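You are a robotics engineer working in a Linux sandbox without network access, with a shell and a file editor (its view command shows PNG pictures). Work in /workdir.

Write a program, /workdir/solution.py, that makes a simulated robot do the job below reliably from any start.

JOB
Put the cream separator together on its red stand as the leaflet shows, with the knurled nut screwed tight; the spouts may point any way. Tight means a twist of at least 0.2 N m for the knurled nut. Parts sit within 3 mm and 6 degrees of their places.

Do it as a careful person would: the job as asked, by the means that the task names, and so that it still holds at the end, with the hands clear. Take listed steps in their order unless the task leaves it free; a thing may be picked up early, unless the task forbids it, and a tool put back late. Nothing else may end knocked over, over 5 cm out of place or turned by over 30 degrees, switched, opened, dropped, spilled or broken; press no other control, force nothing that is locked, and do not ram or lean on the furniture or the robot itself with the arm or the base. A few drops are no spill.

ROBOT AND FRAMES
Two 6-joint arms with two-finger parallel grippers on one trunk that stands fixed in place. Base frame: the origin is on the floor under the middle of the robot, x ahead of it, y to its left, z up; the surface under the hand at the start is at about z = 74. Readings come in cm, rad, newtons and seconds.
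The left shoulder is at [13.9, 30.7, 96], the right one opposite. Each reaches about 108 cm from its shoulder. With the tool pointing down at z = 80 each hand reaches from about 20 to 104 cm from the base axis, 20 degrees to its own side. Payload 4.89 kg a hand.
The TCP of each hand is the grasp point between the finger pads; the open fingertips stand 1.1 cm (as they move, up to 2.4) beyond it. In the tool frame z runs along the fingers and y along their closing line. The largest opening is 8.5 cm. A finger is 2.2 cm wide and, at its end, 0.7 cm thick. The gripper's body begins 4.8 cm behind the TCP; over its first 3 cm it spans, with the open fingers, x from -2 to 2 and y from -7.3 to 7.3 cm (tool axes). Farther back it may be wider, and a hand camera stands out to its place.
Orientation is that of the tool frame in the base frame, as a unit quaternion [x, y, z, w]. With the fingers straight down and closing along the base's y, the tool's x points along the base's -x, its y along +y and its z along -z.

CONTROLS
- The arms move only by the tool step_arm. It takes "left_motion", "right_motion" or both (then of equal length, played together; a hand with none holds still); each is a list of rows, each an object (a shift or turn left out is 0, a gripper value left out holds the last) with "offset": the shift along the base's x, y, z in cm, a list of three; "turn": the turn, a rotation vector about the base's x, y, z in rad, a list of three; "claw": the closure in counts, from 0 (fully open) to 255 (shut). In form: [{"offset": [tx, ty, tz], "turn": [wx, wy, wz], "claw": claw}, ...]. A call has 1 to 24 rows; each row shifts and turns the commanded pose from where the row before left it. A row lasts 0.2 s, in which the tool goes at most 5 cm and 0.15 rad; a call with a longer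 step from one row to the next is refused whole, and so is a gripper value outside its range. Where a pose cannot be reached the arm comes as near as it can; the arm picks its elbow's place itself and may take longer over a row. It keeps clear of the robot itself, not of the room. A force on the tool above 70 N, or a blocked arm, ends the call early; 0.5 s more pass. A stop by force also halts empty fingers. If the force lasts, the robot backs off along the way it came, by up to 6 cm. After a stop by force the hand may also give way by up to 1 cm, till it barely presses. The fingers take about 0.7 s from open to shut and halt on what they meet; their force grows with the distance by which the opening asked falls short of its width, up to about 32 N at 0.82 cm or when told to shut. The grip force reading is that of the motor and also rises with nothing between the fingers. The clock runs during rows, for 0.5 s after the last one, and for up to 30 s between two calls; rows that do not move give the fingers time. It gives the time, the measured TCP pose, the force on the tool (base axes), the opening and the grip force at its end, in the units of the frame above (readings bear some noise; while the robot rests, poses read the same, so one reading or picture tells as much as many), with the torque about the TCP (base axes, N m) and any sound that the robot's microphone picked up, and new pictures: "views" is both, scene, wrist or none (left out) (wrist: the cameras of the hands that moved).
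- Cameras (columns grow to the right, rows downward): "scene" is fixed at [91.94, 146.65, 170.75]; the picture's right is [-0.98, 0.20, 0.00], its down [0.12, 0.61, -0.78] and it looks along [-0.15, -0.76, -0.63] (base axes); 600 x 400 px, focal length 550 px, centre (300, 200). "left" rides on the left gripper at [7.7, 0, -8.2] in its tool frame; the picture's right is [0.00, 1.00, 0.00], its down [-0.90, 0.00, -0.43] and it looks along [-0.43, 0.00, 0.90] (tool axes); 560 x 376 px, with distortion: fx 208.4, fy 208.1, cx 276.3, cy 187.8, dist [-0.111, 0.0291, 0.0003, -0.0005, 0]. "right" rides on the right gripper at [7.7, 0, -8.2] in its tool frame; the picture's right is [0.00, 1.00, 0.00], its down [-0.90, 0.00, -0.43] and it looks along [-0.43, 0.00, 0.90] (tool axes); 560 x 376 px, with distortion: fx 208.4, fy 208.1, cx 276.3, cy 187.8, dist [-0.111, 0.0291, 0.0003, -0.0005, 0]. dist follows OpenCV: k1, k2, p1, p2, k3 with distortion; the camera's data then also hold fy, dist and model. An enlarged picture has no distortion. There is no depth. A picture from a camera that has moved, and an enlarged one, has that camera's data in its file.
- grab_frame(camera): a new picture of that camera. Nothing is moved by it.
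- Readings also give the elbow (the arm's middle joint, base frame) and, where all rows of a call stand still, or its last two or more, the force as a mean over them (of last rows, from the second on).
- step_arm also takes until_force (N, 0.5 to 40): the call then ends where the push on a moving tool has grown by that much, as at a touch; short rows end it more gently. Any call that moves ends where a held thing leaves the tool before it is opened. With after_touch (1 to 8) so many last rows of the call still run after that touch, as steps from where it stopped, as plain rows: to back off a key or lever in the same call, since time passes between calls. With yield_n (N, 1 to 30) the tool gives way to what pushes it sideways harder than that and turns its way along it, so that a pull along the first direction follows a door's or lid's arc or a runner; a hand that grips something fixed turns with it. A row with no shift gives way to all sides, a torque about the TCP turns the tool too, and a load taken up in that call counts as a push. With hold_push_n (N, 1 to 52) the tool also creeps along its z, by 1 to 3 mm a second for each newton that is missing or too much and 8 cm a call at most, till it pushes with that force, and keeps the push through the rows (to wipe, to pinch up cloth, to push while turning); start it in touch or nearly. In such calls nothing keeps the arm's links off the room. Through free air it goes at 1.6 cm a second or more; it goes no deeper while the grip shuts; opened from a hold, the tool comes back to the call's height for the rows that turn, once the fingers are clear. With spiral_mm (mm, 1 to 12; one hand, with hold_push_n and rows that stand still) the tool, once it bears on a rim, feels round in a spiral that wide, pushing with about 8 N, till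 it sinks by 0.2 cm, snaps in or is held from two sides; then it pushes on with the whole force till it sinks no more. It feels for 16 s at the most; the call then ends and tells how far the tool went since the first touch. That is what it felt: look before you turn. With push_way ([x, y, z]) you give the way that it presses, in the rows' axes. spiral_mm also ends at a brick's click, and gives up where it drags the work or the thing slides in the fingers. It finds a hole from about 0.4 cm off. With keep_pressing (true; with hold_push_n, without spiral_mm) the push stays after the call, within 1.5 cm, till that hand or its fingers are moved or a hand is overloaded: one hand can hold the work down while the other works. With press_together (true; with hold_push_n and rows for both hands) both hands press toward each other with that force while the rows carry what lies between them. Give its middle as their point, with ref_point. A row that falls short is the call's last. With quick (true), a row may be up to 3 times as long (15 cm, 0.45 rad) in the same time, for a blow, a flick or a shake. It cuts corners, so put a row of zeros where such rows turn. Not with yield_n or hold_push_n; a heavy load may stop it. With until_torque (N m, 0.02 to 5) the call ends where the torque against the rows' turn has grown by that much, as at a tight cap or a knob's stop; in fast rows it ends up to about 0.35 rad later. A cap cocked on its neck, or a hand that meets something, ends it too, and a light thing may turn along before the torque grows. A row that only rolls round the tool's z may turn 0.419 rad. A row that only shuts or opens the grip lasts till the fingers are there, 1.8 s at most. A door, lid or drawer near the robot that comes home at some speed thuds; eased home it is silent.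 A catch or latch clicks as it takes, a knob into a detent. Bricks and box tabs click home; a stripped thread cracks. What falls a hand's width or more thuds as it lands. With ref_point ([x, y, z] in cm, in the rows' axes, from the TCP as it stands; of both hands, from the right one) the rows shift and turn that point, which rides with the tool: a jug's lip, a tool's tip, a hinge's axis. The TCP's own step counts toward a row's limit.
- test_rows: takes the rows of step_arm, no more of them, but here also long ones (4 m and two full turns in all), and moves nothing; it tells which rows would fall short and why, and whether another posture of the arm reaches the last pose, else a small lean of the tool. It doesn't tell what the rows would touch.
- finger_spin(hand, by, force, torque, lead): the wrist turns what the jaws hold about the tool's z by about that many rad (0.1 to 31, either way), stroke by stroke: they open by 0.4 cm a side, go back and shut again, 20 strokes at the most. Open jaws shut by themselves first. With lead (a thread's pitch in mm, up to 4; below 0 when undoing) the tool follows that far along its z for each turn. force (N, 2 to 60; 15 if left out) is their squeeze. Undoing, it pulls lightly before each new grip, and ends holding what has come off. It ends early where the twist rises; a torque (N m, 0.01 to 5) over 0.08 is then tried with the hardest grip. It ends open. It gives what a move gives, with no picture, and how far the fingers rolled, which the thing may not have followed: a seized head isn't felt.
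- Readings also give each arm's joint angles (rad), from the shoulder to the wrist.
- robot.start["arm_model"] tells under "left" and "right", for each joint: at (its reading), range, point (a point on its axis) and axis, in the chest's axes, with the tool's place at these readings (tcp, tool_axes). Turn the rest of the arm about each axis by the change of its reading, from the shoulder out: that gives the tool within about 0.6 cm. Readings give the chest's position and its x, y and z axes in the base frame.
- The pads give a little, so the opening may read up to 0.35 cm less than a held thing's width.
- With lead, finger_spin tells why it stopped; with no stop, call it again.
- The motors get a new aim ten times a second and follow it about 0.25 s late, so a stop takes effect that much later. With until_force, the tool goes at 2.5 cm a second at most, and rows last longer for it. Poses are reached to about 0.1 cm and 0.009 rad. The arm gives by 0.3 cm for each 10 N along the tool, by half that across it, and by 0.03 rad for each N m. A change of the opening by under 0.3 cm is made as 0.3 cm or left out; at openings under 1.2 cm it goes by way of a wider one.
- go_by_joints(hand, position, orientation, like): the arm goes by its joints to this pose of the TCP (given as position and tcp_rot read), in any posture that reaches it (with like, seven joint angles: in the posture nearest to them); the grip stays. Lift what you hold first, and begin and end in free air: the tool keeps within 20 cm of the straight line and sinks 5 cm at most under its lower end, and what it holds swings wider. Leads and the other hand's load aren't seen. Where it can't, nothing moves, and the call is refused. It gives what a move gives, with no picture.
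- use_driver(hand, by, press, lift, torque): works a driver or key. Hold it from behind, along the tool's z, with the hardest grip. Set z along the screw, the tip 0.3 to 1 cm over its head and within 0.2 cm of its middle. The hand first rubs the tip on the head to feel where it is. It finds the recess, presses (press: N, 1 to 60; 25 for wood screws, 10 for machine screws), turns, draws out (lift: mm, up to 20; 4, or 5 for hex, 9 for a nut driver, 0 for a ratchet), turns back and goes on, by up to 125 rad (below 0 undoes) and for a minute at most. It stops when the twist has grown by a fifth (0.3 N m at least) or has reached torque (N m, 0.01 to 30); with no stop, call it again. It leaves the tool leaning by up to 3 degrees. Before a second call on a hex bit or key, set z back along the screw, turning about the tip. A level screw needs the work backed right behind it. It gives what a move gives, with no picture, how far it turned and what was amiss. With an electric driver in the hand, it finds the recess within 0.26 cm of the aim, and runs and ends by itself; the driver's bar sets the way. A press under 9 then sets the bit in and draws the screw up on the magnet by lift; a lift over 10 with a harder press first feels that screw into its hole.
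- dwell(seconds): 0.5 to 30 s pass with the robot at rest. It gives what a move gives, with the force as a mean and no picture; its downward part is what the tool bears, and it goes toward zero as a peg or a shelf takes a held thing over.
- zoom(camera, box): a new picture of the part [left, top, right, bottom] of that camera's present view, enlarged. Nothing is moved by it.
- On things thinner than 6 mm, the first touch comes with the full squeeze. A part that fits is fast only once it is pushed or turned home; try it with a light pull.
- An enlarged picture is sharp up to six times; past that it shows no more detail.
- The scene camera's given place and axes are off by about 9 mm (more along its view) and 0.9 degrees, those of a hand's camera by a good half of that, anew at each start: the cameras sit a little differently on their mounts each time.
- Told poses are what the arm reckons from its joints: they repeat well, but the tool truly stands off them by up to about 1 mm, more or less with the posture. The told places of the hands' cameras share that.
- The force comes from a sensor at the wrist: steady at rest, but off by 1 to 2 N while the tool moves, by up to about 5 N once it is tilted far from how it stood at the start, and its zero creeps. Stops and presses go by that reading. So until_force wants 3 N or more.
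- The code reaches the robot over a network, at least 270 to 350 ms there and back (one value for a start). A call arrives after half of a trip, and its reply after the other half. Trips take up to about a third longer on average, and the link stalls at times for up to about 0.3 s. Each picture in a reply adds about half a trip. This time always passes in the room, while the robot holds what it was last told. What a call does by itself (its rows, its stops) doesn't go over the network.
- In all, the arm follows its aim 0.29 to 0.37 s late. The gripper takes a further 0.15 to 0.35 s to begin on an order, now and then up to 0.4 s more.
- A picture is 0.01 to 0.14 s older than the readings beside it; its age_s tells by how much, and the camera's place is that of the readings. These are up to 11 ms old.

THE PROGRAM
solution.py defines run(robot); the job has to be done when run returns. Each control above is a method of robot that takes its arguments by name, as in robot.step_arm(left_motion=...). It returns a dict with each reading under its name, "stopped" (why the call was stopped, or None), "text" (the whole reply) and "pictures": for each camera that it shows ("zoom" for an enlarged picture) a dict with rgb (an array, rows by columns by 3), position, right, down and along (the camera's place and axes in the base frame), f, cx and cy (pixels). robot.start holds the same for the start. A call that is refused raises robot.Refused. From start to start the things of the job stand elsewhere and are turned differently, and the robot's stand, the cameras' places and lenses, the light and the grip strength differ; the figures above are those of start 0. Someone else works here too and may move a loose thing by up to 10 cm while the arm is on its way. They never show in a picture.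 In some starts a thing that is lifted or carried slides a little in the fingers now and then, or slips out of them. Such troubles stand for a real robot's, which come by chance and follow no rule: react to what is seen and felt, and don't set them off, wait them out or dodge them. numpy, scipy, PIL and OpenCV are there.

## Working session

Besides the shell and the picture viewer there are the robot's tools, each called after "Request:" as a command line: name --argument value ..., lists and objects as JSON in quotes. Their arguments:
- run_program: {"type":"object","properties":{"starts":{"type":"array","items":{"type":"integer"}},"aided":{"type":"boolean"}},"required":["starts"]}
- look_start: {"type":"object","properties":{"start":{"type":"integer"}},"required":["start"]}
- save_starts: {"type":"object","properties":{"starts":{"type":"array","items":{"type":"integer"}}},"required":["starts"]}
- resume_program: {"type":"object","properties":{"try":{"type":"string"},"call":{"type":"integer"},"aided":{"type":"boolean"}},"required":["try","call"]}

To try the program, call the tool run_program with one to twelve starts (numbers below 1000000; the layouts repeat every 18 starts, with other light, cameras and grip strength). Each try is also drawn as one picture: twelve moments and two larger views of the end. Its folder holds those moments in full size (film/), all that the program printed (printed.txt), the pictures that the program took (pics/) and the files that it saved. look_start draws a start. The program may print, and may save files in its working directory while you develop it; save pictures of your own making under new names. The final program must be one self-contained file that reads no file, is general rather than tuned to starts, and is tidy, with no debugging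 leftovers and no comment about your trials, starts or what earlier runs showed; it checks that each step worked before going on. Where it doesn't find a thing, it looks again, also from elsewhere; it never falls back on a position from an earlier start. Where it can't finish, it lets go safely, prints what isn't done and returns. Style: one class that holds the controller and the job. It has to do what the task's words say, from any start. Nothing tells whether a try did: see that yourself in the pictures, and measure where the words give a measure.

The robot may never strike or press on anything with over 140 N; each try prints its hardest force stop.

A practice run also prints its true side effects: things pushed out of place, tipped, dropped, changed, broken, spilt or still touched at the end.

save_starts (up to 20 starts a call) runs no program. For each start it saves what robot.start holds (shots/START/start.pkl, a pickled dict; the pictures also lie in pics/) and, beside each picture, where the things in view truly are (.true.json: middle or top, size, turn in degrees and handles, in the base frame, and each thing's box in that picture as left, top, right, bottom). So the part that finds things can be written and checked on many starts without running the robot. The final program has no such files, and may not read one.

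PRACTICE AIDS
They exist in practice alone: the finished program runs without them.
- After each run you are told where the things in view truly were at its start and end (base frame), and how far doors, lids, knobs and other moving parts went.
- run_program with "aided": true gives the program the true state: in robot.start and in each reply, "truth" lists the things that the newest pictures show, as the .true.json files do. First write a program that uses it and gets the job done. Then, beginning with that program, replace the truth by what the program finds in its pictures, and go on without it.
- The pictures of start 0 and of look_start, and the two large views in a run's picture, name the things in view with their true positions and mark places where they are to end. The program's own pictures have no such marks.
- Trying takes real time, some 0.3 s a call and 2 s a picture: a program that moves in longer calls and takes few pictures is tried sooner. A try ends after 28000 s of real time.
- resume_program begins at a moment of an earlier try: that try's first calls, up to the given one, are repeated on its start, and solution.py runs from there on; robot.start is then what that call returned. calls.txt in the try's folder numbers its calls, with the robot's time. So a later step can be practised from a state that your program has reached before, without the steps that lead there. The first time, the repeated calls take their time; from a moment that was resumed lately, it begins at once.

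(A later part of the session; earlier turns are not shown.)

```bash
cd /workdir; ls; wc -l src/*.py; cat plan.py; cat build.sh; cat src/a_head.py
```

```text
__pycache__
build.sh
dev.py
devlib.py
e1.py
e2.py
e3.py
e4.py
e5.py
e6.py
e7.py
e8.py
ed.py
geo.py
mock.py
montage.py
pics
plan.py
runs
sep.py
shots
solution.py
src
start0
t1.py
t10.py
t11.py
t12.py
t13.py
t14.py
t15.py
t16.py
t17.py
t18.py
t19.py
t2.py
t20.py
t21.py
t22.py
t23.py
t24.py
t25.py
t26.py
t3.py
t4.py
t5.py
t6.py
t7.py
t8.py
t9.py
tmp
vt.py
  191 src/a_head.py
  405 src/b_vision.py
  357 src/c_motion.py
  522 src/d_job.py
 1475 total
RESUME = None
SLACKS = {}
def tweak(which, d):
    d.only = ['skim milk spout', 'cream spout', 'float chamber', 'float', 'milk tank', 'tap plug']
#!/bin/sh
cd /workdir; cat src/*.py > sep.py
if [ "$1" = final ]; then cp sep.py solution.py; else cat sep.py dev.py > solution.py; fi
python3 -m py_compile solution.py
"""Puts the cream separator together on its red stand, in the leaflet's order.

Every part is a body of revolution, so it is found and measured by the circles that it shows
to the hand camera. Lengths are in cm. A frame is a 4 x 4 matrix; a part's frame lies in the
middle of its foot. A tool pose is (x, y, z, yaw, lean about x, lean about y), with the yaw
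unwrapped so that the last wrist joint stays within its range between two poses.
"""
import itertools
from contextlib import suppress
from types import SimpleNamespace

import cv2
import numpy as np
from scipy.ndimage import gaussian_filter1d
from scipy.optimize import least_squares
from scipy.spatial.transform import Rotation
from scipy.special import jv

# outline: the section (radius, height); rims: the circles that show as edges;
# rest, seat: the foot's height over the table while waiting and when fitted;
# drop: how far over its seat it is let go; onto: the part that guides it in;
# holder: (radius, height) of what it waits on, cues: its circles;
# grip: radius of the pinched wall (0: across the middle), lowest and highest point of the
# pads' contact, width held, opening before; pipe: (height, length) of a spout's pipe.
PARTS = {
    'stand': dict(
        outline=[(0, 0), (3.5, 0), (5.6, 7.6), (5.6, 8.1), (5.13, 8.82), (4.69, 8.82), (4.69, 7.85),
                 (1.2, 7.85), (1.2, 8.5), (.48, 8.5), (.48, 10.1), (.3, 10.24), (0, 10.24)],
        rims=[(5.095, 8.79), (4.66, 8.79), (1.19, 8.47)], rest=0),
    'bowl bottom': dict(
        outline=[(0, 0), (3.9, 0), (3.9, .45), (3.25, .45), (3.1, 1.1), (1.15, 1.1), (1.15, 3), (.8, 3),
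                 (.8, 7.95), (.75, 9.3), (0, 9.3)],
        rims=[(3.9, .45), (3.1, 1.1), (.75, 9.3), (.47, 9.3)],
        rest=0, seat=8.5, onto='stand', grip=(0, 6.2, 9.3, 1.6, 4.5)),
    'rubber ring': dict(
        outline=[(3.35, 0), (3.8, 0), (3.8, .3), (3.35, .3)], rims=[(3.8, .3), (3.35, .3)],
        rest=2, seat=8.95, drop=1.15, onto='bowl bottom', holder=(6, 2), grip=(3.575, -.4, .3, .4, 1.8)),
    'skimming disc': dict(
        outline=[(0, 0), (2.9, 0), (2.9, .25), (1.15, 2.05), (0, 2.05)],
        rims=[(2.9, .25), (1.15, 2.05), (.85, 2.05)],
        rest=2.45, seat=9.95, onto='bowl bottom', holder=(1, 5.2), grip=(0, -.6, 1, 5.76, 7.2)),
    'necked disc': dict(
        outline=[(0, 0), (2.9, 0), (2.9, .25), (1.15, 2.05), (1.15, 3.6), (0, 3.6)],
        rims=[(2.9, .25), (1.15, 3.6), (.85, 3.6)],
        rest=2.45, seat=12.45, onto='bowl bottom', holder=(1, 5.2), grip=(0, 2.25, 3.6, 2.3, 4.5)),
    'bowl hood': dict(
        outline=[(0, 0), (3.6, 0), (3.6, 3.7), (1.6, 5.73), (1.6, 7.1), (1.5, 7.2), (0, 7.2)],
        rims=[(3.6, 3.7), (3.6, 0), (1.5, 7.2), (.85, 7.2)],
        rest=0, seat=9.15, onto='bowl bottom', grip=(0, 5.9, 7.2, 3.17, 5.2)),
    'knurled nut': dict(
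        outline=[(0, 0), (1.5, 0), (1.5, 1.1), (1.42, 1.2), (0, 1.2)],
        rims=[(1.42, 1.2), (.82, 1.2), (1.5, 0)],
        rest=0, seat=16.45, onto='bowl bottom', grip=(0, .25, 1.2, 2.95, 5)),
    'skim milk spout': dict(
        outline=[(5.2, 0), (5.55, 0), (5.55, 6.6), (5.45, 6.75), (5.15, 7.08), (4.9, 7.08), (5.1, 4.2),
                 (3.25, 6.06), (3.05, 6.06), (5.2, 3.6)],
        rims=[(5.12, 7.08), (3.25, 6.06), (3.05, 6.06), (5.55, 0)],
        rest=0, seat=8.12, drop=.18, onto='stand', grip=(5.25, 5.75, 7.08, .75, 1.9), pipe=(5.05, 11.45)),
    'cream spout': dict(
        outline=[(5.2, 0), (5.55, 0), (5.55, 2.8), (5.15, 3.24), (4.9, 3.24), (5.1, 1), (1.97, 1.98),
                 (1.97, 1.7), (5.2, .5)],
        rims=[(5.15, 3.24), (1.97, 1.98), (5.55, 0)],
        rest=0, seat=14.5, drop=.1, onto='skim milk spout', grip=(5.3, 1.75, 3.24, .77, 2.2), pipe=(1.2, 10.5)),
    'float chamber': dict(
        outline=[(5.2, 0), (5.6, 0), (5.6, 4), (5.2, 4.65), (4.95, 4.65), (5.1, 1.47), (3.3, 1.47),
                 (3.3, 2.4), (3.1, 2.4), (3.1, 1.47), (0, 1.47), (0, 1.2), (5.2, 1.2)],
        rims=[(5.2, 4.65), (3.22, 2.4), (.27, 1.47), (5.6, 0)],
        rest=0, seat=17.03, drop=.12, onto='cream spout', grip=(5.3, 2.85, 4.65, .72, 2.2)),
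    'float': dict(
        outline=[(0, 0), (2.8, 0), (2.8, 1.1), (2.73, 1.2), (.65, 1.2), (.65, 2.75), (.61, 2.8), (0, 2.8)],
        rims=[(2.73, 1.2), (2.8, 0), (.61, 2.8)],
        rest=0, seat=18.55, onto='float chamber', grip=(0, 1.45, 2.8, 1.3, 3.2)),
    'milk tank': dict(
        outline=[(0, 0), (5.5, 0), (8.3, 4), (9.15, 7.95), (8.85, 7.95), (8, 4), (5.3, .95), (1.12, .95),
                 (1.12, 3), (0, 3)],
        rims=[(9.1, 7.95), (1.12, 3), (.72, 3)],
        rest=0, seat=21.08, drop=.12, onto='float chamber', grip=(8.6, 5.45, 7.95, .45, 2.4), flare=.17),
    'tap plug': dict(
        outline=[(0, 0), (.35, 0), (.55, .55), (.55, 2), (.4, 2.2), (.4, 7.8), (.9, 7.8), (.9, 9.15),
                 (.57, 9.5), (0, 9.5)],
        rims=[(.9, 9.15), (.9, 7.8)], cues=[(2.2, -.1), (1.2, 2.05)],
        rest=.8, seat=22.3, onto='milk tank', holder=(2.2, 2.9), grip=(0, 7.7, 9.5, 1.8, 4)),
    # The two ends that have to meet closely, each as it sits in the tap plug's frame when that is home.
    'plug foot': dict(
        outline=[(0, 0), (.35, 0), (.55, .55), (.55, 2), (.4, 2.2), (.4, 4.5), (0, 4.5)], rims=[(.51, .41)]),
    'tube': dict(outline=[(0, 0), (1.12, 0), (1.12, 1.8), (0, 1.8)], rims=[(1.12, 1.8), (.72, 1.8)]),
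}
ORDER = (['bowl bottom', 'rubber ring'] + 5 * ['skimming disc'] +
         ['necked disc', 'bowl hood', 'knurled nut', 'skim milk spout', 'cream spout',
          'float chamber', 'float', 'milk tank', 'tap plug'])
# Where a part shows its colour (radius, height), and that colour against the table's as the
# logarithms of red to green, blue to green and brightness.
STEEL = (-.18, .3, .05)
TINTS = {
    'bowl bottom': (2.3, 1.1, STEEL), 'rubber ring': (3.57, .3, (.37, 0, -.4)),
    'skimming disc': (2, 1.2, STEEL), 'necked disc': (2, 1.2, (.08, -.6, -.5)),
    'bowl hood': (2.6, 4.75, STEEL), 'knurled nut': (1.15, 1.2, (0, -.2, -.1)),
    'skim milk spout': (4, 5.4, (-.5, .6, -1.1)), 'cream spout': (3.2, 1.65, (0, -.55, -.2)),
    'float chamber': (2, 1.47, STEEL), 'float': (1.8, 1.2, STEEL),
    'milk tank': (4, 1, STEEL), 'tap plug': (.6, 9.5, (-.05, .1, -1)),
}
LEAFLET = (21, 15.1, 26.5)     # half its width, how far back and how high its top edge is
DISC_PITCH = .5                # how much higher each skimming disc sits than the last
TIGHT = .35                    # N m on the nut; the job asks for 0.2
SLACK = .22                    # how far from its seat a fitted part may be; the job allows 0.3
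TABLE = 74.0                   # first guess of the table's height
DOWN = np.diag([-1., 1., -1.])
UP = np.array([0., 0., 1.])
TURNS = np.arange(24) * np.pi / 12


def spin(vector):
    """Rotation matrices of rotation vectors."""
    vector = np.asarray(vector, float)
    return Rotation.from_rotvec(vector.reshape(-1, 3)).as_matrix().reshape(vector.shape + (3,))


def frame(origin, axes=np.eye(3)):
    origin, axes = np.asarray(origin, float), np.asarray(axes, float)
    result = np.zeros(np.broadcast_shapes(origin.shape[:-1], axes.shape[:-2]) + (4, 4))
    result[..., :3, :3], result[..., :3, 3], result[..., 3, 3] = axes, origin, 1
    return result


def carry(frames, points):
    """Points given in these frames, as seen from outside."""
    return points @ np.swapaxes(frames[..., :3, :3], -1, -2) + frames[..., None, :3, 3]


def norm(vectors):
    return np.sqrt(np.square(vectors).sum(-1))


def unit(vectors):
    return vectors / (norm(vectors)[..., None] + 1e-9)


def circle(radius, height, angles):
    return np.stack(np.broadcast_arrays(radius * np.cos(angles), radius * np.sin(angles), height), -1)


def swing(axis):
    """Rotation vectors of the shortest turns from straight up to these axes."""
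    return unit(np.cross(UP, axis)) * np.arccos(np.clip(axis[..., 2:], -1, 1))


def turned(angles):
    """Frames turned about the upright by these angles."""
    return frame(np.zeros(3), spin(np.asarray(angles)[..., None] * UP))


def tool_frames(poses):
    lean = np.concatenate([poses[..., 4:], np.zeros_like(poses[..., :1])], -1)
    return frame(poses[..., :3], spin(poses[..., 3:4] * UP) @ spin(lean) @ DOWN)


def fingertip(gap):
    """How far the fingertips stand beyond the TCP at this opening."""
    return 5.715 * np.sqrt(1 - (gap / 11.43 - .1028) ** 2) - 3.283


def extent(kind):
    """A part's radius and height."""
    return np.max(PARTS[kind]['outline'], 0)


def lowest(kind, pose):
    """The height of a part's lowest point."""
    radii, heights = np.transpose(PARTS[kind]['outline'])
    return pose[2, 3] + np.min(heights * pose[2, 2] - radii * norm(pose[:2, 2]))


class Assembler:
    """Holds the controller and the job."""

    def __init__(self, robot):
        self.robot = robot
        self.state = robot.start
        self.random = np.random.default_rng(0)
        self.hand, self.helper = 'left', 'right'
        self.table = TABLE
        self.mount_error = np.zeros(6)
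        self.leaflet = None
        self.stack = []
        self.waiting = []
        self.holders = []
        self.held = None
        self.lost_at = {}
        self.empty_places = []
        self.unreached = []
        self.sections = {kind: self.section(kind) for kind in PARTS}
```

```bash
cd /workdir; cat src/b_vision.py
```

```text
    # ------------------------------------------------------------------ pictures

    def tool(self, hand=None):
        hand = hand or self.hand
        return frame(self.state[hand + '_position'],
                     Rotation.from_quat(self.state[hand + '_tcp_rot']).as_matrix())

    def gap(self, hand=None):
        return self.state[(hand or self.hand) + '_finger_gap']

    def view_of(self, picture, camera):
        """A picture with its camera's data and the boxes of the fingers that hide part of it."""
        boxes = []
        if camera != 'scene':
            half = self.gap(camera) / 2
            tip = fingertip(2 * half)
            for side in (1, -1):
                for x, inner, outer, back, end in ((1.25, half - .12, half + 1, 4, -.15),
                                                   (1.55, half - .12, half + 2.2, 7, 2.9),
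                                                   (2.1, 0, half + 4, 11, 4.9)):
                    boxes.append((self.tool(camera), (-x, side * inner, tip - back), (x, side * outer, tip - end)))
        axes = np.array([picture['right'], picture['down'], picture['along']]).T
        return SimpleNamespace(rgb=picture['rgb'], place=frame(picture['position'], axes), camera=camera,
                               focal=np.array([picture['f'], picture.get('fy', picture['f'])]),
                               centre=np.array([picture['cx'], picture['cy']]),
                               dist=picture.get('dist', (0, 0)), boxes=boxes, fields={})

    def eye(self, view):
        """The frame of a view's camera, corrected for how the working hand's camera truly sits."""
        if view.camera != self.hand:
            return view.place
        return view.place @ frame(self.mount_error[:3], spin(self.mount_error[3:]))

    def project(self, view, points):
        eye = self.eye(view)
        local = (points - eye[:3, 3]) @ eye[:3, :3]
        flat = local[..., :2] / np.maximum(local[..., 2:], .01)
        square = np.minimum(np.square(flat).sum(-1, keepdims=True), 9)
        return view.centre + view.focal * flat * (1 + view.dist[0] * square + view.dist[1] * square ** 2)

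    def zoom(self, box):
        reply = self.robot.zoom(camera=self.hand, box=[int(round(edge)) for edge in box])
        return self.view_of(reply['pictures']['zoom'], self.hand)

    def wide_view(self):
        return self.view_of(self.robot.grab_frame(camera=self.hand)['pictures'][self.hand], self.hand)

    def close_view(self, kind, pose):
        """An enlarged picture of the place where a part is thought to be."""
        lens = self.view_of(self.robot.start['pictures'][self.hand], self.hand)
        start = frame(self.robot.start[self.hand + '_position'],
                      Rotation.from_quat(self.robot.start[self.hand + '_tcp_rot']).as_matrix())
        lens.place = self.tool() @ np.linalg.inv(start) @ lens.place
        angles = np.arange(12) * np.pi / 6
        points = np.vstack([circle(r + 1.5, z, angles) for r, z in PARTS[kind]['outline']])
        size = np.array(lens.rgb.shape[1::-1])
        pixels = np.clip(self.project(lens, carry(pose, points)), 0, size)
        half = size * max(np.max(np.ptp(pixels, axis=0) / size), 1 / 6) / 2
        middle = np.clip((pixels.min(0) + pixels.max(0)) / 2, half, size - half)
        return self.zoom([*(middle - half), *(middle + half)])

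    @staticmethod
    def edge_field(rgb, blur):
        """Per pixel, the gradient's doubled direction and its energy, scaled so that faint edges have 1."""
        image = cv2.GaussianBlur(np.sqrt(rgb.astype(np.float32) + 8), (0, 0), blur)
        dx, dy = (cv2.Sobel(image, -1, *order) * (.6 * blur) for order in ((1, 0), (0, 1)))
        xx, yy, xy = (cv2.transform(product, np.ones((1, 3))) for product in (dx * dx, dy * dy, dx * dy))
        return np.dstack([xx - yy, 2 * xy, xx + yy])

    def edges_at(self, view, pixels, normals, blur):
        """How well edges at these pixels agree with these normals (-1 to 1), and how strong they are."""
        if blur not in view.fields:
            view.fields[blur] = self.edge_field(view.rgb, blur)
        spots = np.clip(pixels, -9, 9999).astype(np.float32)
        values = cv2.remap(view.fields[blur], spots, None, cv2.INTER_LINEAR)
        x, y = normals[..., 0], normals[..., 1]
        across = values[..., 0] * (x * x - y * y) + values[..., 1] * 2 * x * y
        return across / (values[..., 2] + 1), across + values[..., 2]

    @staticmethod
    def section(kind):
        """A part's section as a mask of 50 pixels per cm, a little shrunk."""
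        mask = np.zeros((600, 600), np.uint8)
        cv2.fillPoly(mask, [np.int32(np.round(np.array(PARTS[kind]['outline']) * 50))], 1)
        return cv2.erode(mask, np.ones((5, 5), np.uint8)) > 0

    def in_sight(self, view, points, bodies=()):
        """Which points lie in the picture, hidden by neither fingers, leaflet nor these (kind, frame)."""
        pixels = self.project(view, points)
        seen = ((pixels > 3) & (pixels < np.array(view.rgb.shape[1::-1]) - 4)).all(-1)
        eye = self.eye(view)[None, :3, 3]
        boxes = list(view.boxes)
        if self.leaflet is not None:
            sheet = self.leaflet @ frame([0, 0, 0], spin([-np.arctan2(*LEAFLET[1:]), 0, 0]))
            boxes.append((sheet, (-LEAFLET[0], 0, 0), (LEAFLET[0], 1, np.hypot(*LEAFLET[1:]))))
        for place, *corners in boxes:
            back = np.linalg.inv(place)
            origin = carry(back, eye)
            reach = (np.array(corners)[:, None] - origin) / (carry(back, points) - origin + 1e-9)
            enter, leave = reach.min(0).max(-1), reach.max(0).min(-1)
            seen &= (enter > leave) | (enter > 1) | (leave < 0)
        for kind, place in bodies:
            back = np.linalg.inv(place)
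            local, origin = carry(back, points)[:, None], carry(back, eye)[0]
            levels = np.arange(.05, extent(kind)[1], .1)
            share = (levels - local[..., 2]) / (origin[2] - local[..., 2])
            radii = norm(local[..., :2] + share[..., None] * (origin[:2] - local[..., :2]))
            solid = self.sections[kind][np.int32(levels * 50), np.int32(np.minimum(radii * 50, 599))]
            seen &= ~(solid & (share > 0)).any(1)
        return seen

    def normals(self, view, points, tangents):
        along = unit(self.project(view, points + .01 * tangents) - self.project(view, points))
        return along[..., ::-1] * (1, -1)

    def contour(self, kind, pose, view, others=()):
        """The points of a part's rims and side lines that a view sees (in its frame), and their normals."""
        points, tangents = [], []
        for radius, height in PARTS[kind]['rims']:
            angles = np.linspace(0, 2 * np.pi, int(40 * np.sqrt(radius)), endpoint=False)
            points.append(circle(radius, height, angles))
            tangents.append(circle(1, 0, angles + np.pi / 2))
        x, y, _ = carry(np.linalg.inv(pose), self.eye(view)[None, :3, 3])[0]
        outline = PARTS[kind]['outline']
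        for (radius, low), (next_radius, high) in zip(outline, outline[1:]):
            if radius == next_radius < .8 * np.hypot(x, y) and high - low > 1:
                for side in (1, -1):
                    angle = np.arctan2(y, x) + side * np.arccos(radius / np.hypot(x, y))
                    points.append(circle(radius, np.arange(low + .2, high - .1, .3), angle))
                    tangents.append(np.tile(UP, (len(points[-1]), 1)))
        points, tangents = np.vstack(points), np.vstack(tangents)
        seen = self.in_sight(view, carry(pose, points), [(kind, pose), *others])
        return points[seen], self.normals(view, carry(pose, points[seen]), tangents[seen] @ pose[:3, :3].T)

    def match(self, kind, pose, view, width, others=()):
        """Contour points, the edge pixels found within this many pixels of them, and their normals."""
        points, normals = self.contour(kind, pose, view, others)
        if len(points) == 0:
            return points, normals, normals
        steps = np.arange(-width, width + .01, .25)
        line = self.project(view, carry(pose, points))[:, None] + normals[:, None] * steps[:, None]
        agreement, strength = self.edges_at(view, line, normals[:, None], 1.)
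        peak = np.zeros(strength.shape, bool)
        peak[:, 1:-1] = (strength[:, 1:-1] >= strength[:, :-2]) & (strength[:, 1:-1] > strength[:, 2:])
        worth = peak * (agreement > .3) * np.abs(strength) ** .25 * np.exp(-(steps / width) ** 2)
        found = worth.max(1) > 0
        return points[found], line[np.arange(len(line)), worth.argmax(1)][found], normals[found]

    def misfit(self, pose, views, matches):
        """Distances in pixels between contour and edges, softened for outliers and weighed as 25 readings."""
        misses = np.concatenate([((self.project(view, carry(pose, points)) - pixels) * normals).sum(-1)
                                 for view, (points, pixels, normals) in zip(views, matches)]) / .6
        return np.sign(misses) * np.sqrt(np.log1p(misses ** 2) * 25 * len(views) / max(len(misses), 50))

    def agreement(self, kind, poses, views, blur, thin, others=()):
        """From -1 to 1, how well a part's contour lies on edges, for frames near the first one."""
        total, count = np.zeros(len(poses)), 0
        for view in views:
            points, normals = (array[::thin] for array in self.contour(kind, poses[0], view, others))
            if len(points):
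                total += self.edges_at(view, self.project(view, carry(poses, points)), normals, blur)[0].sum(1)
                count += len(points)
        return total / max(count, 60 / thin)

    def fit(self, kind, pose, views, spread, axes=None, others=(), tries=2500):
        """The frame that lays a part's contour on the edges in these views, and how well (0 to 1).

        spread gives the likely shifts and turns from pose, along and about the given axes.
        """
        spread = np.array(spread) + 1e-4
        axes = frame(pose[:3, 3] + UP * extent(kind)[1] / 2) if axes is None else axes
        inner = np.linalg.inv(axes) @ pose

        def moved(change):
            change = change * spread
            return axes @ frame(change[..., :3], spin(change[..., 3:])) @ inner

        best = np.zeros((1, 6))
        for scale, blur, count in ((1, 3., tries), (.3, 2., tries // 2), (.1, 1., tries // 3)):
            noise = self.random.normal(size=(count, 6)) * self.random.choice([.4, 1, 1.6], (count, 1))
            changes = np.vstack([best, best[self.random.integers(len(best), size=count)] + scale * noise])
            worth = self.agreement(kind, moved(changes), views, blur, 2, others) - .015 * norm(changes)
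            best = changes[np.argsort(-worth)[:10]]
        change = best[0]
        for width in (4, 2.5, 2):
            matches = [self.match(kind, moved(change), view, width, others) for view in views]
            change = least_squares(lambda x: np.r_[self.misfit(moved(x), views, matches), x], change,
                                   max_nfev=12).x
        return moved(change), self.agreement(kind, moved(change[None]), views, 1., 1, others)[0]

    # ------------------------------------------------------------------ finding things

    def from_above(self, view, middle, step, cells):
        """A view redrawn on a level square round a point, rows along y, and where it is valid."""
        def grid(count):
            line = (np.arange(count) + .5 - count / 2) * step * cells / count
            return middle + np.stack(np.broadcast_arrays(line[None], line[:, None], 0), -1)
        coarse = grid(cells // 4)
        pixels = np.clip(self.project(view, coarse), -99, 9999).astype(np.float32)
        image = cv2.remap(view.rgb, cv2.resize(pixels, (cells, cells)), None, cv2.INTER_CUBIC)
        valid = np.uint8(self.in_sight(view, coarse.reshape(-1, 3)).reshape(coarse.shape[:2]))
        valid = cv2.erode(valid, np.ones((3, 3), np.uint8), borderValue=0)
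        return image, cv2.resize(np.float32(valid), (cells, cells))

    def spot_stand(self, views):
        """Where the views show a red disc of the stand's size and height, and how clearly."""
        middle, step, cells = np.array([70, 0, self.table + 7.5]), .5, 320
        distance = np.hypot(*np.mgrid[-22:23, -22:23]) * step
        disc, ring = distance < 5.6, (distance > 8) & (distance < 11)
        total = 0
        for view in views:
            image, valid = self.from_above(view, middle, step, cells)
            red, green, blue = np.moveaxis(np.float32(image), -1, 0)
            mask = valid * ((red + 4 > 2.1 * (green + 4)) & (red > 1.5 * blue) & (red > 40))
            total = total + cv2.filter2D(mask, -1, disc / disc.sum() - .5 * ring / ring.sum())
        cell = np.array(np.unravel_index(total.argmax(), total.shape))[::-1]
        return np.r_[middle[:2] + (cell + .5 - cells / 2) * step, self.table], total.max()

    def calibrate(self, views):
        """Fits the hand camera's seat and the stand's place together to several views of the stand."""
        stand = self.stack[0]
        poses = [self.fit('stand', stand.pose, [view], (1, 1, .5, 0, 0, 0)) for view in views]
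        good = [(view, pose) for view, (pose, quality) in zip(views, poses) if quality > .4]
        if len(good) < 3:
            return False
        views, poses = zip(*good)
        guess = np.r_[np.zeros(6), stand.pose[:2, 3], TABLE]
        spread = np.r_[.4, .4, .4, .01, .01, .01, 9, 9, .05]
        change = np.zeros(9)

        def apply(x):
            values = guess + x * spread
            self.mount_error, stand.pose, self.table = values[:6], frame(values[6:]), values[8]

        def residuals(x):
            apply(x)
            return np.r_[self.misfit(stand.pose, views, matches), x]

        centres = [self.project(view, carry(pose, circle(5, 8.8, np.arange(4) * np.pi / 2))) for view, pose in good]

        def rough(x):
            apply(x)
            marks = carry(stand.pose, circle(5, 8.8, np.arange(4) * np.pi / 2))
            return np.r_[np.ravel([self.project(view, marks) - pixels for view, pixels in zip(views, centres)]), x]

        change = least_squares(rough, change, loss='soft_l1').x
        for width in (4, 2.5, 2):
            apply(change)
            matches = [self.match('stand', stand.pose, view, width) for view in views]
            change = least_squares(residuals, change, max_nfev=20).x
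        apply(change)
        return self.fit('stand', stand.pose, views, np.zeros(6), tries=9)[1] > .4

    def find_leaflet(self, views):
        """Finds the leaflet by its four edges. Its frame lies in the middle of its lower edge, y backward."""
        half, back, high = LEAFLET
        corners = np.array([(-half, 0, .4), (half, 0, .4), (half, back, high), (-half, back, high), (-half, 0, .4)])
        shares = (np.arange(14)[:, None, None] + .5) / 14
        points = (corners[:-1] + shares * np.diff(corners, axis=0)).reshape(-1, 3)
        tangents = np.tile(unit(np.diff(corners, axis=0)), (14, 1))

        def frames(guesses):
            return self.stack[0].pose @ turned(guesses[:, 0]) @ frame(np.c_[guesses[:, 1:], np.zeros(len(guesses))])

        guesses = np.array(list(itertools.product(np.arange(0, 2 * np.pi, .07), np.arange(-12, 13, 3.),
                                                  np.arange(8, 21, 1.5))))
        for blur, scale, keep in ((3., 1, 60), (3., .5, 30), (2., .25, 10), (2., .12, 5), (1., .06, 5), (1., 0, 1)):
            places = frames(guesses)
            spots, ways = carry(places, points), tangents @ np.swapaxes(places[:, :3, :3], 1, 2)
            worth = sum(self.edges_at(view, self.project(view, spots), self.normals(view, spots, ways),
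                                      blur)[0].mean(1) for view in views)
            best = np.repeat(guesses[np.argsort(-worth)[:keep]], 1500 // keep, 0)
            guesses = best + scale * self.random.normal(size=best.shape) * (.04, 2, 1)
        self.leaflet = frames(guesses[:1])[0]
        return worth.max()

    def candidates(self, views, wanted):
        """Likely (score, kind, foot) for each wanted (kind, rest height), by voting for circles."""
        step, cells = .16, 800
        middle = np.r_[self.stack[0].pose[:2, 3], self.table + 3]
        waves = np.fft.fftfreq(cells)[None] + 1j * np.fft.fftfreq(cells)[:, None]
        rings = np.int32(np.abs(waves[:, :cells // 2 + 1]) * 4000 + .5)
        votes = {want: np.zeros((cells, cells), np.float32) for want in wanted}
        weights = {want: np.full((cells, cells), .6, np.float32) for want in wanted}
        for view in views:
            image, valid = self.from_above(view, middle, step, cells)
            field = self.edge_field(image, 1.)
            field = field[..., :2] / (field[..., 2:] + 1) * valid[..., None]
            twist = np.exp(2j * np.angle(waves[:, :cells // 2 + 1]))
            spectrum = np.fft.rfft2(field[..., 0]) * twist.real + np.fft.rfft2(field[..., 1]) * twist.imag
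            eye = self.eye(view)[:3, 3] - middle
            nadir = eye[:2] / step + cells / 2 - .5
            for kind, rest in wanted:
                rims = [rim for rim in PARTS[kind]['rims'] if rim[1] > 0] + PARTS[kind].get('cues', [])
                for radius, height in rims:
                    scale = eye[2] / (eye[2] - (rest + height - 3))
                    size = radius * scale / step
                    kernel = -jv(2, np.arange(3000) / 4000 * 2 * np.pi * size)
                    vote = np.float32(np.fft.irfft2(spectrum * kernel[rings]))
                    cover = cv2.blur(valid, (int(2 * size) | 1,) * 2)
                    share = np.sqrt(radius) / np.sqrt([r for r, _ in rims]).sum()
                    shift = np.c_[np.eye(2) / scale, nadir * (1 - 1 / scale)]
                    votes[kind, rest] += share * cv2.warpAffine(vote, shift, (cells, cells))
                    weights[kind, rest] += share * cv2.warpAffine(cover, shift, (cells, cells))
        found = []
        for kind, rest in wanted:
            worth = np.float32(votes[kind, rest] / weights[kind, rest])
            for _ in range(ORDER.count(kind) + 4):
                _, score, _, cell = cv2.minMaxLoc(worth)
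                cv2.circle(worth, cell, 12, 0, -1)
                place = middle[:2] + (np.array(cell) + .5 - cells / 2) * step
                found.append((score, kind, np.r_[place, self.table + rest]))
        return sorted(found, key=lambda entry: -entry[0])

    def colours(self, view, points, bodies=()):
        """The logarithmic colours, as in TINTS, at points of a view; not a number where it can't see."""
        pixels = np.float32(np.clip(self.project(view, points), -9, 9999))
        red, green, blue = np.log(cv2.remap(view.rgb, pixels[None], None, cv2.INTER_LINEAR)[0] + 8.).T
        return np.where(self.in_sight(view, points, bodies)[:, None], np.c_[red - green, blue - green, green], np.nan)

    def tint_match(self, kind, pose, views):
        """From 0 to 1, how well the colour at a place suits a kind of part."""
        radius, height, tint = TINTS[kind]
        angles = np.arange(24) * np.pi / 12
        around = np.r_[pose[:2, 3], self.table] + circle(extent(kind)[0] + 2, 0, angles)
        found = []
        for view in views:
            own, ground = (self.colours(view, points, [(kind, pose)])
                           for points in (carry(pose, circle(radius, height, angles)), around))
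            if min(np.isfinite(own).sum(), np.isfinite(ground).sum()) > 15:
                found.append(np.nanmedian(own, 0) - np.nanmedian(ground, 0))
        if not found:
            return .5
        return np.exp(-.5 * np.square((np.mean(found, 0) - tint) / (.2, .33, .65)).sum())

    def with_heading(self, kind, pose, views):
        """The part's frame with its x along a spout's pipe, or along the rails that bear the ring."""
        if 'pipe' in PARTS[kind]:
            height, length = PARTS[kind]['pipe']
            angles = np.arange(180) * np.pi / 90
            points = carry(pose, circle(np.linspace(6.5, length - .5, 6), height, angles[:, None]).reshape(-1, 3))
            worth = np.zeros(180)
            for view in views:
                hue = self.colours(view, points, [(kind, pose)])[:, :2] @ TINTS[kind][2][:2]
                if np.isfinite(hue).any():
                    worth = worth + np.nan_to_num(np.clip(hue - np.nanmedian(hue), 0, .3)).reshape(180, -1).sum(1)
            return pose @ turned(angles[np.argmax(gaussian_filter1d(worth, 2, mode='wrap'))])
        if kind == 'rubber ring' and self.at_rest(kind, pose):
            inside = np.hypot(*np.mgrid[:64, :64] - 31.5) < 28
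            total = np.zeros(2)
            for view in views:
                image, valid = self.from_above(view, pose[:3, 3], .1, 64)
                field = self.edge_field(image, 1.5)
                total += (field[..., :2] / (field[..., 2:] + 3) * valid[..., None])[inside].sum(0)
            return frame(pose[:3, 3]) @ turned(np.arctan2(total[1], total[0]) / 2 + np.pi / 2)
        return pose

    def crowded(self, kind, foot):
        """Whether a part here would overlap the leaflet or a thing that is known."""
        along, behind, _ = carry(np.linalg.inv(self.leaflet), foot[None])[0]
        return (abs(along) < LEAFLET[0] and 0 < behind < 25) or any(
            norm(thing.pose[:2, 3] - foot[:2]) < .85 * (extent(kind)[0] + extent(thing.kind)[0])
            for thing in self.stack[:1] + self.waiting)

    def missing(self):
        """The kinds of the parts that are neither fitted nor known to be waiting somewhere."""
        kinds = ORDER[len(self.stack) - 1:]
        for thing in self.waiting:
            kinds.remove(thing.kind)
        return kinds

    def recognise(self, views, fallen=False):
        """Adds the missing parts that these views show to the waiting ones."""
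        wanted = [(kind, rest) for kind in dict.fromkeys(self.missing())
                  for rest in {PARTS[kind]['rest'], 0 if fallen else PARTS[kind]['rest']}]
        scored = []
        for vote, kind, foot in self.candidates(views, wanted):
            near = sorted((view for view in views if self.in_sight(view, foot[None] + UP * extent(kind)[1])[0]),
                          key=lambda view: norm(self.eye(view)[:2, 3] - foot[:2]) / view.focal[0])[:3]
            known_empty = any(norm(foot - place) < 1.5 for place in self.empty_places)
            if vote > .2 and near and not known_empty and not self.crowded(kind, foot):
                pose, quality = self.fit(kind, frame(foot), near, (.15, .15, 0, 0, 0, 0), tries=30)
                scored.append((quality * (.3 + .7 * self.tint_match(kind, pose, near)), kind, pose, near))
        for score, kind, pose, near in sorted(scored, key=lambda entry: -entry[0]):
            if score > .4 and kind in self.missing() and not self.crowded(kind, pose[:3, 3]):
                self.waiting.append(SimpleNamespace(kind=kind, pose=self.with_heading(kind, pose, near)))

    def spot_fallen(self, kind, around, views):
        """Adds a part to the waiting ones if the views show it near a point, however it is tilted."""
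        spots = np.array(sorted(itertools.product(np.arange(-10, 10.1, .5), repeat=2), key=lambda spot: np.hypot(*spot)))
        spots = spots[norm(spots) < 11] + around[:2]
        known = np.array([thing.pose[:2, 3] for thing in self.stack + self.waiting])
        spots = spots[norm(spots[:, None] - known).min(1) > 2.5]
        middle, guesses = UP * extent(kind)[1] / 2, []
        for index, lift in itertools.product(range(400), (0, 1.2, 2.4) if 'holder' in PARTS[kind] else (0,)):
            pose = frame(np.zeros(3), spin(2.4 * index * UP) @ spin([0, np.arccos(1 - index / 200), 0])) @ frame(-middle)
            poses = frame(np.c_[spots, np.full(len(spots), self.table + lift - lowest(kind, pose))]) @ pose
            worth = self.agreement(kind, poses, views, 2., 4)
            guesses.append((worth.max(), poses[worth.argmax()]))
        guesses.sort(key=lambda guess: -guess[0])
        fits = [self.fit(kind, pose, views, (.3, .3, .5, .1, .1, 0), tries=900) for _, pose in guesses[:15]]
        pose, quality = max(fits, key=lambda fit: fit[1])
        if quality > .5 and lowest(kind, pose) > self.table - .5:
            self.waiting.append(SimpleNamespace(kind=kind, pose=self.with_heading(kind, pose, views)))
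```

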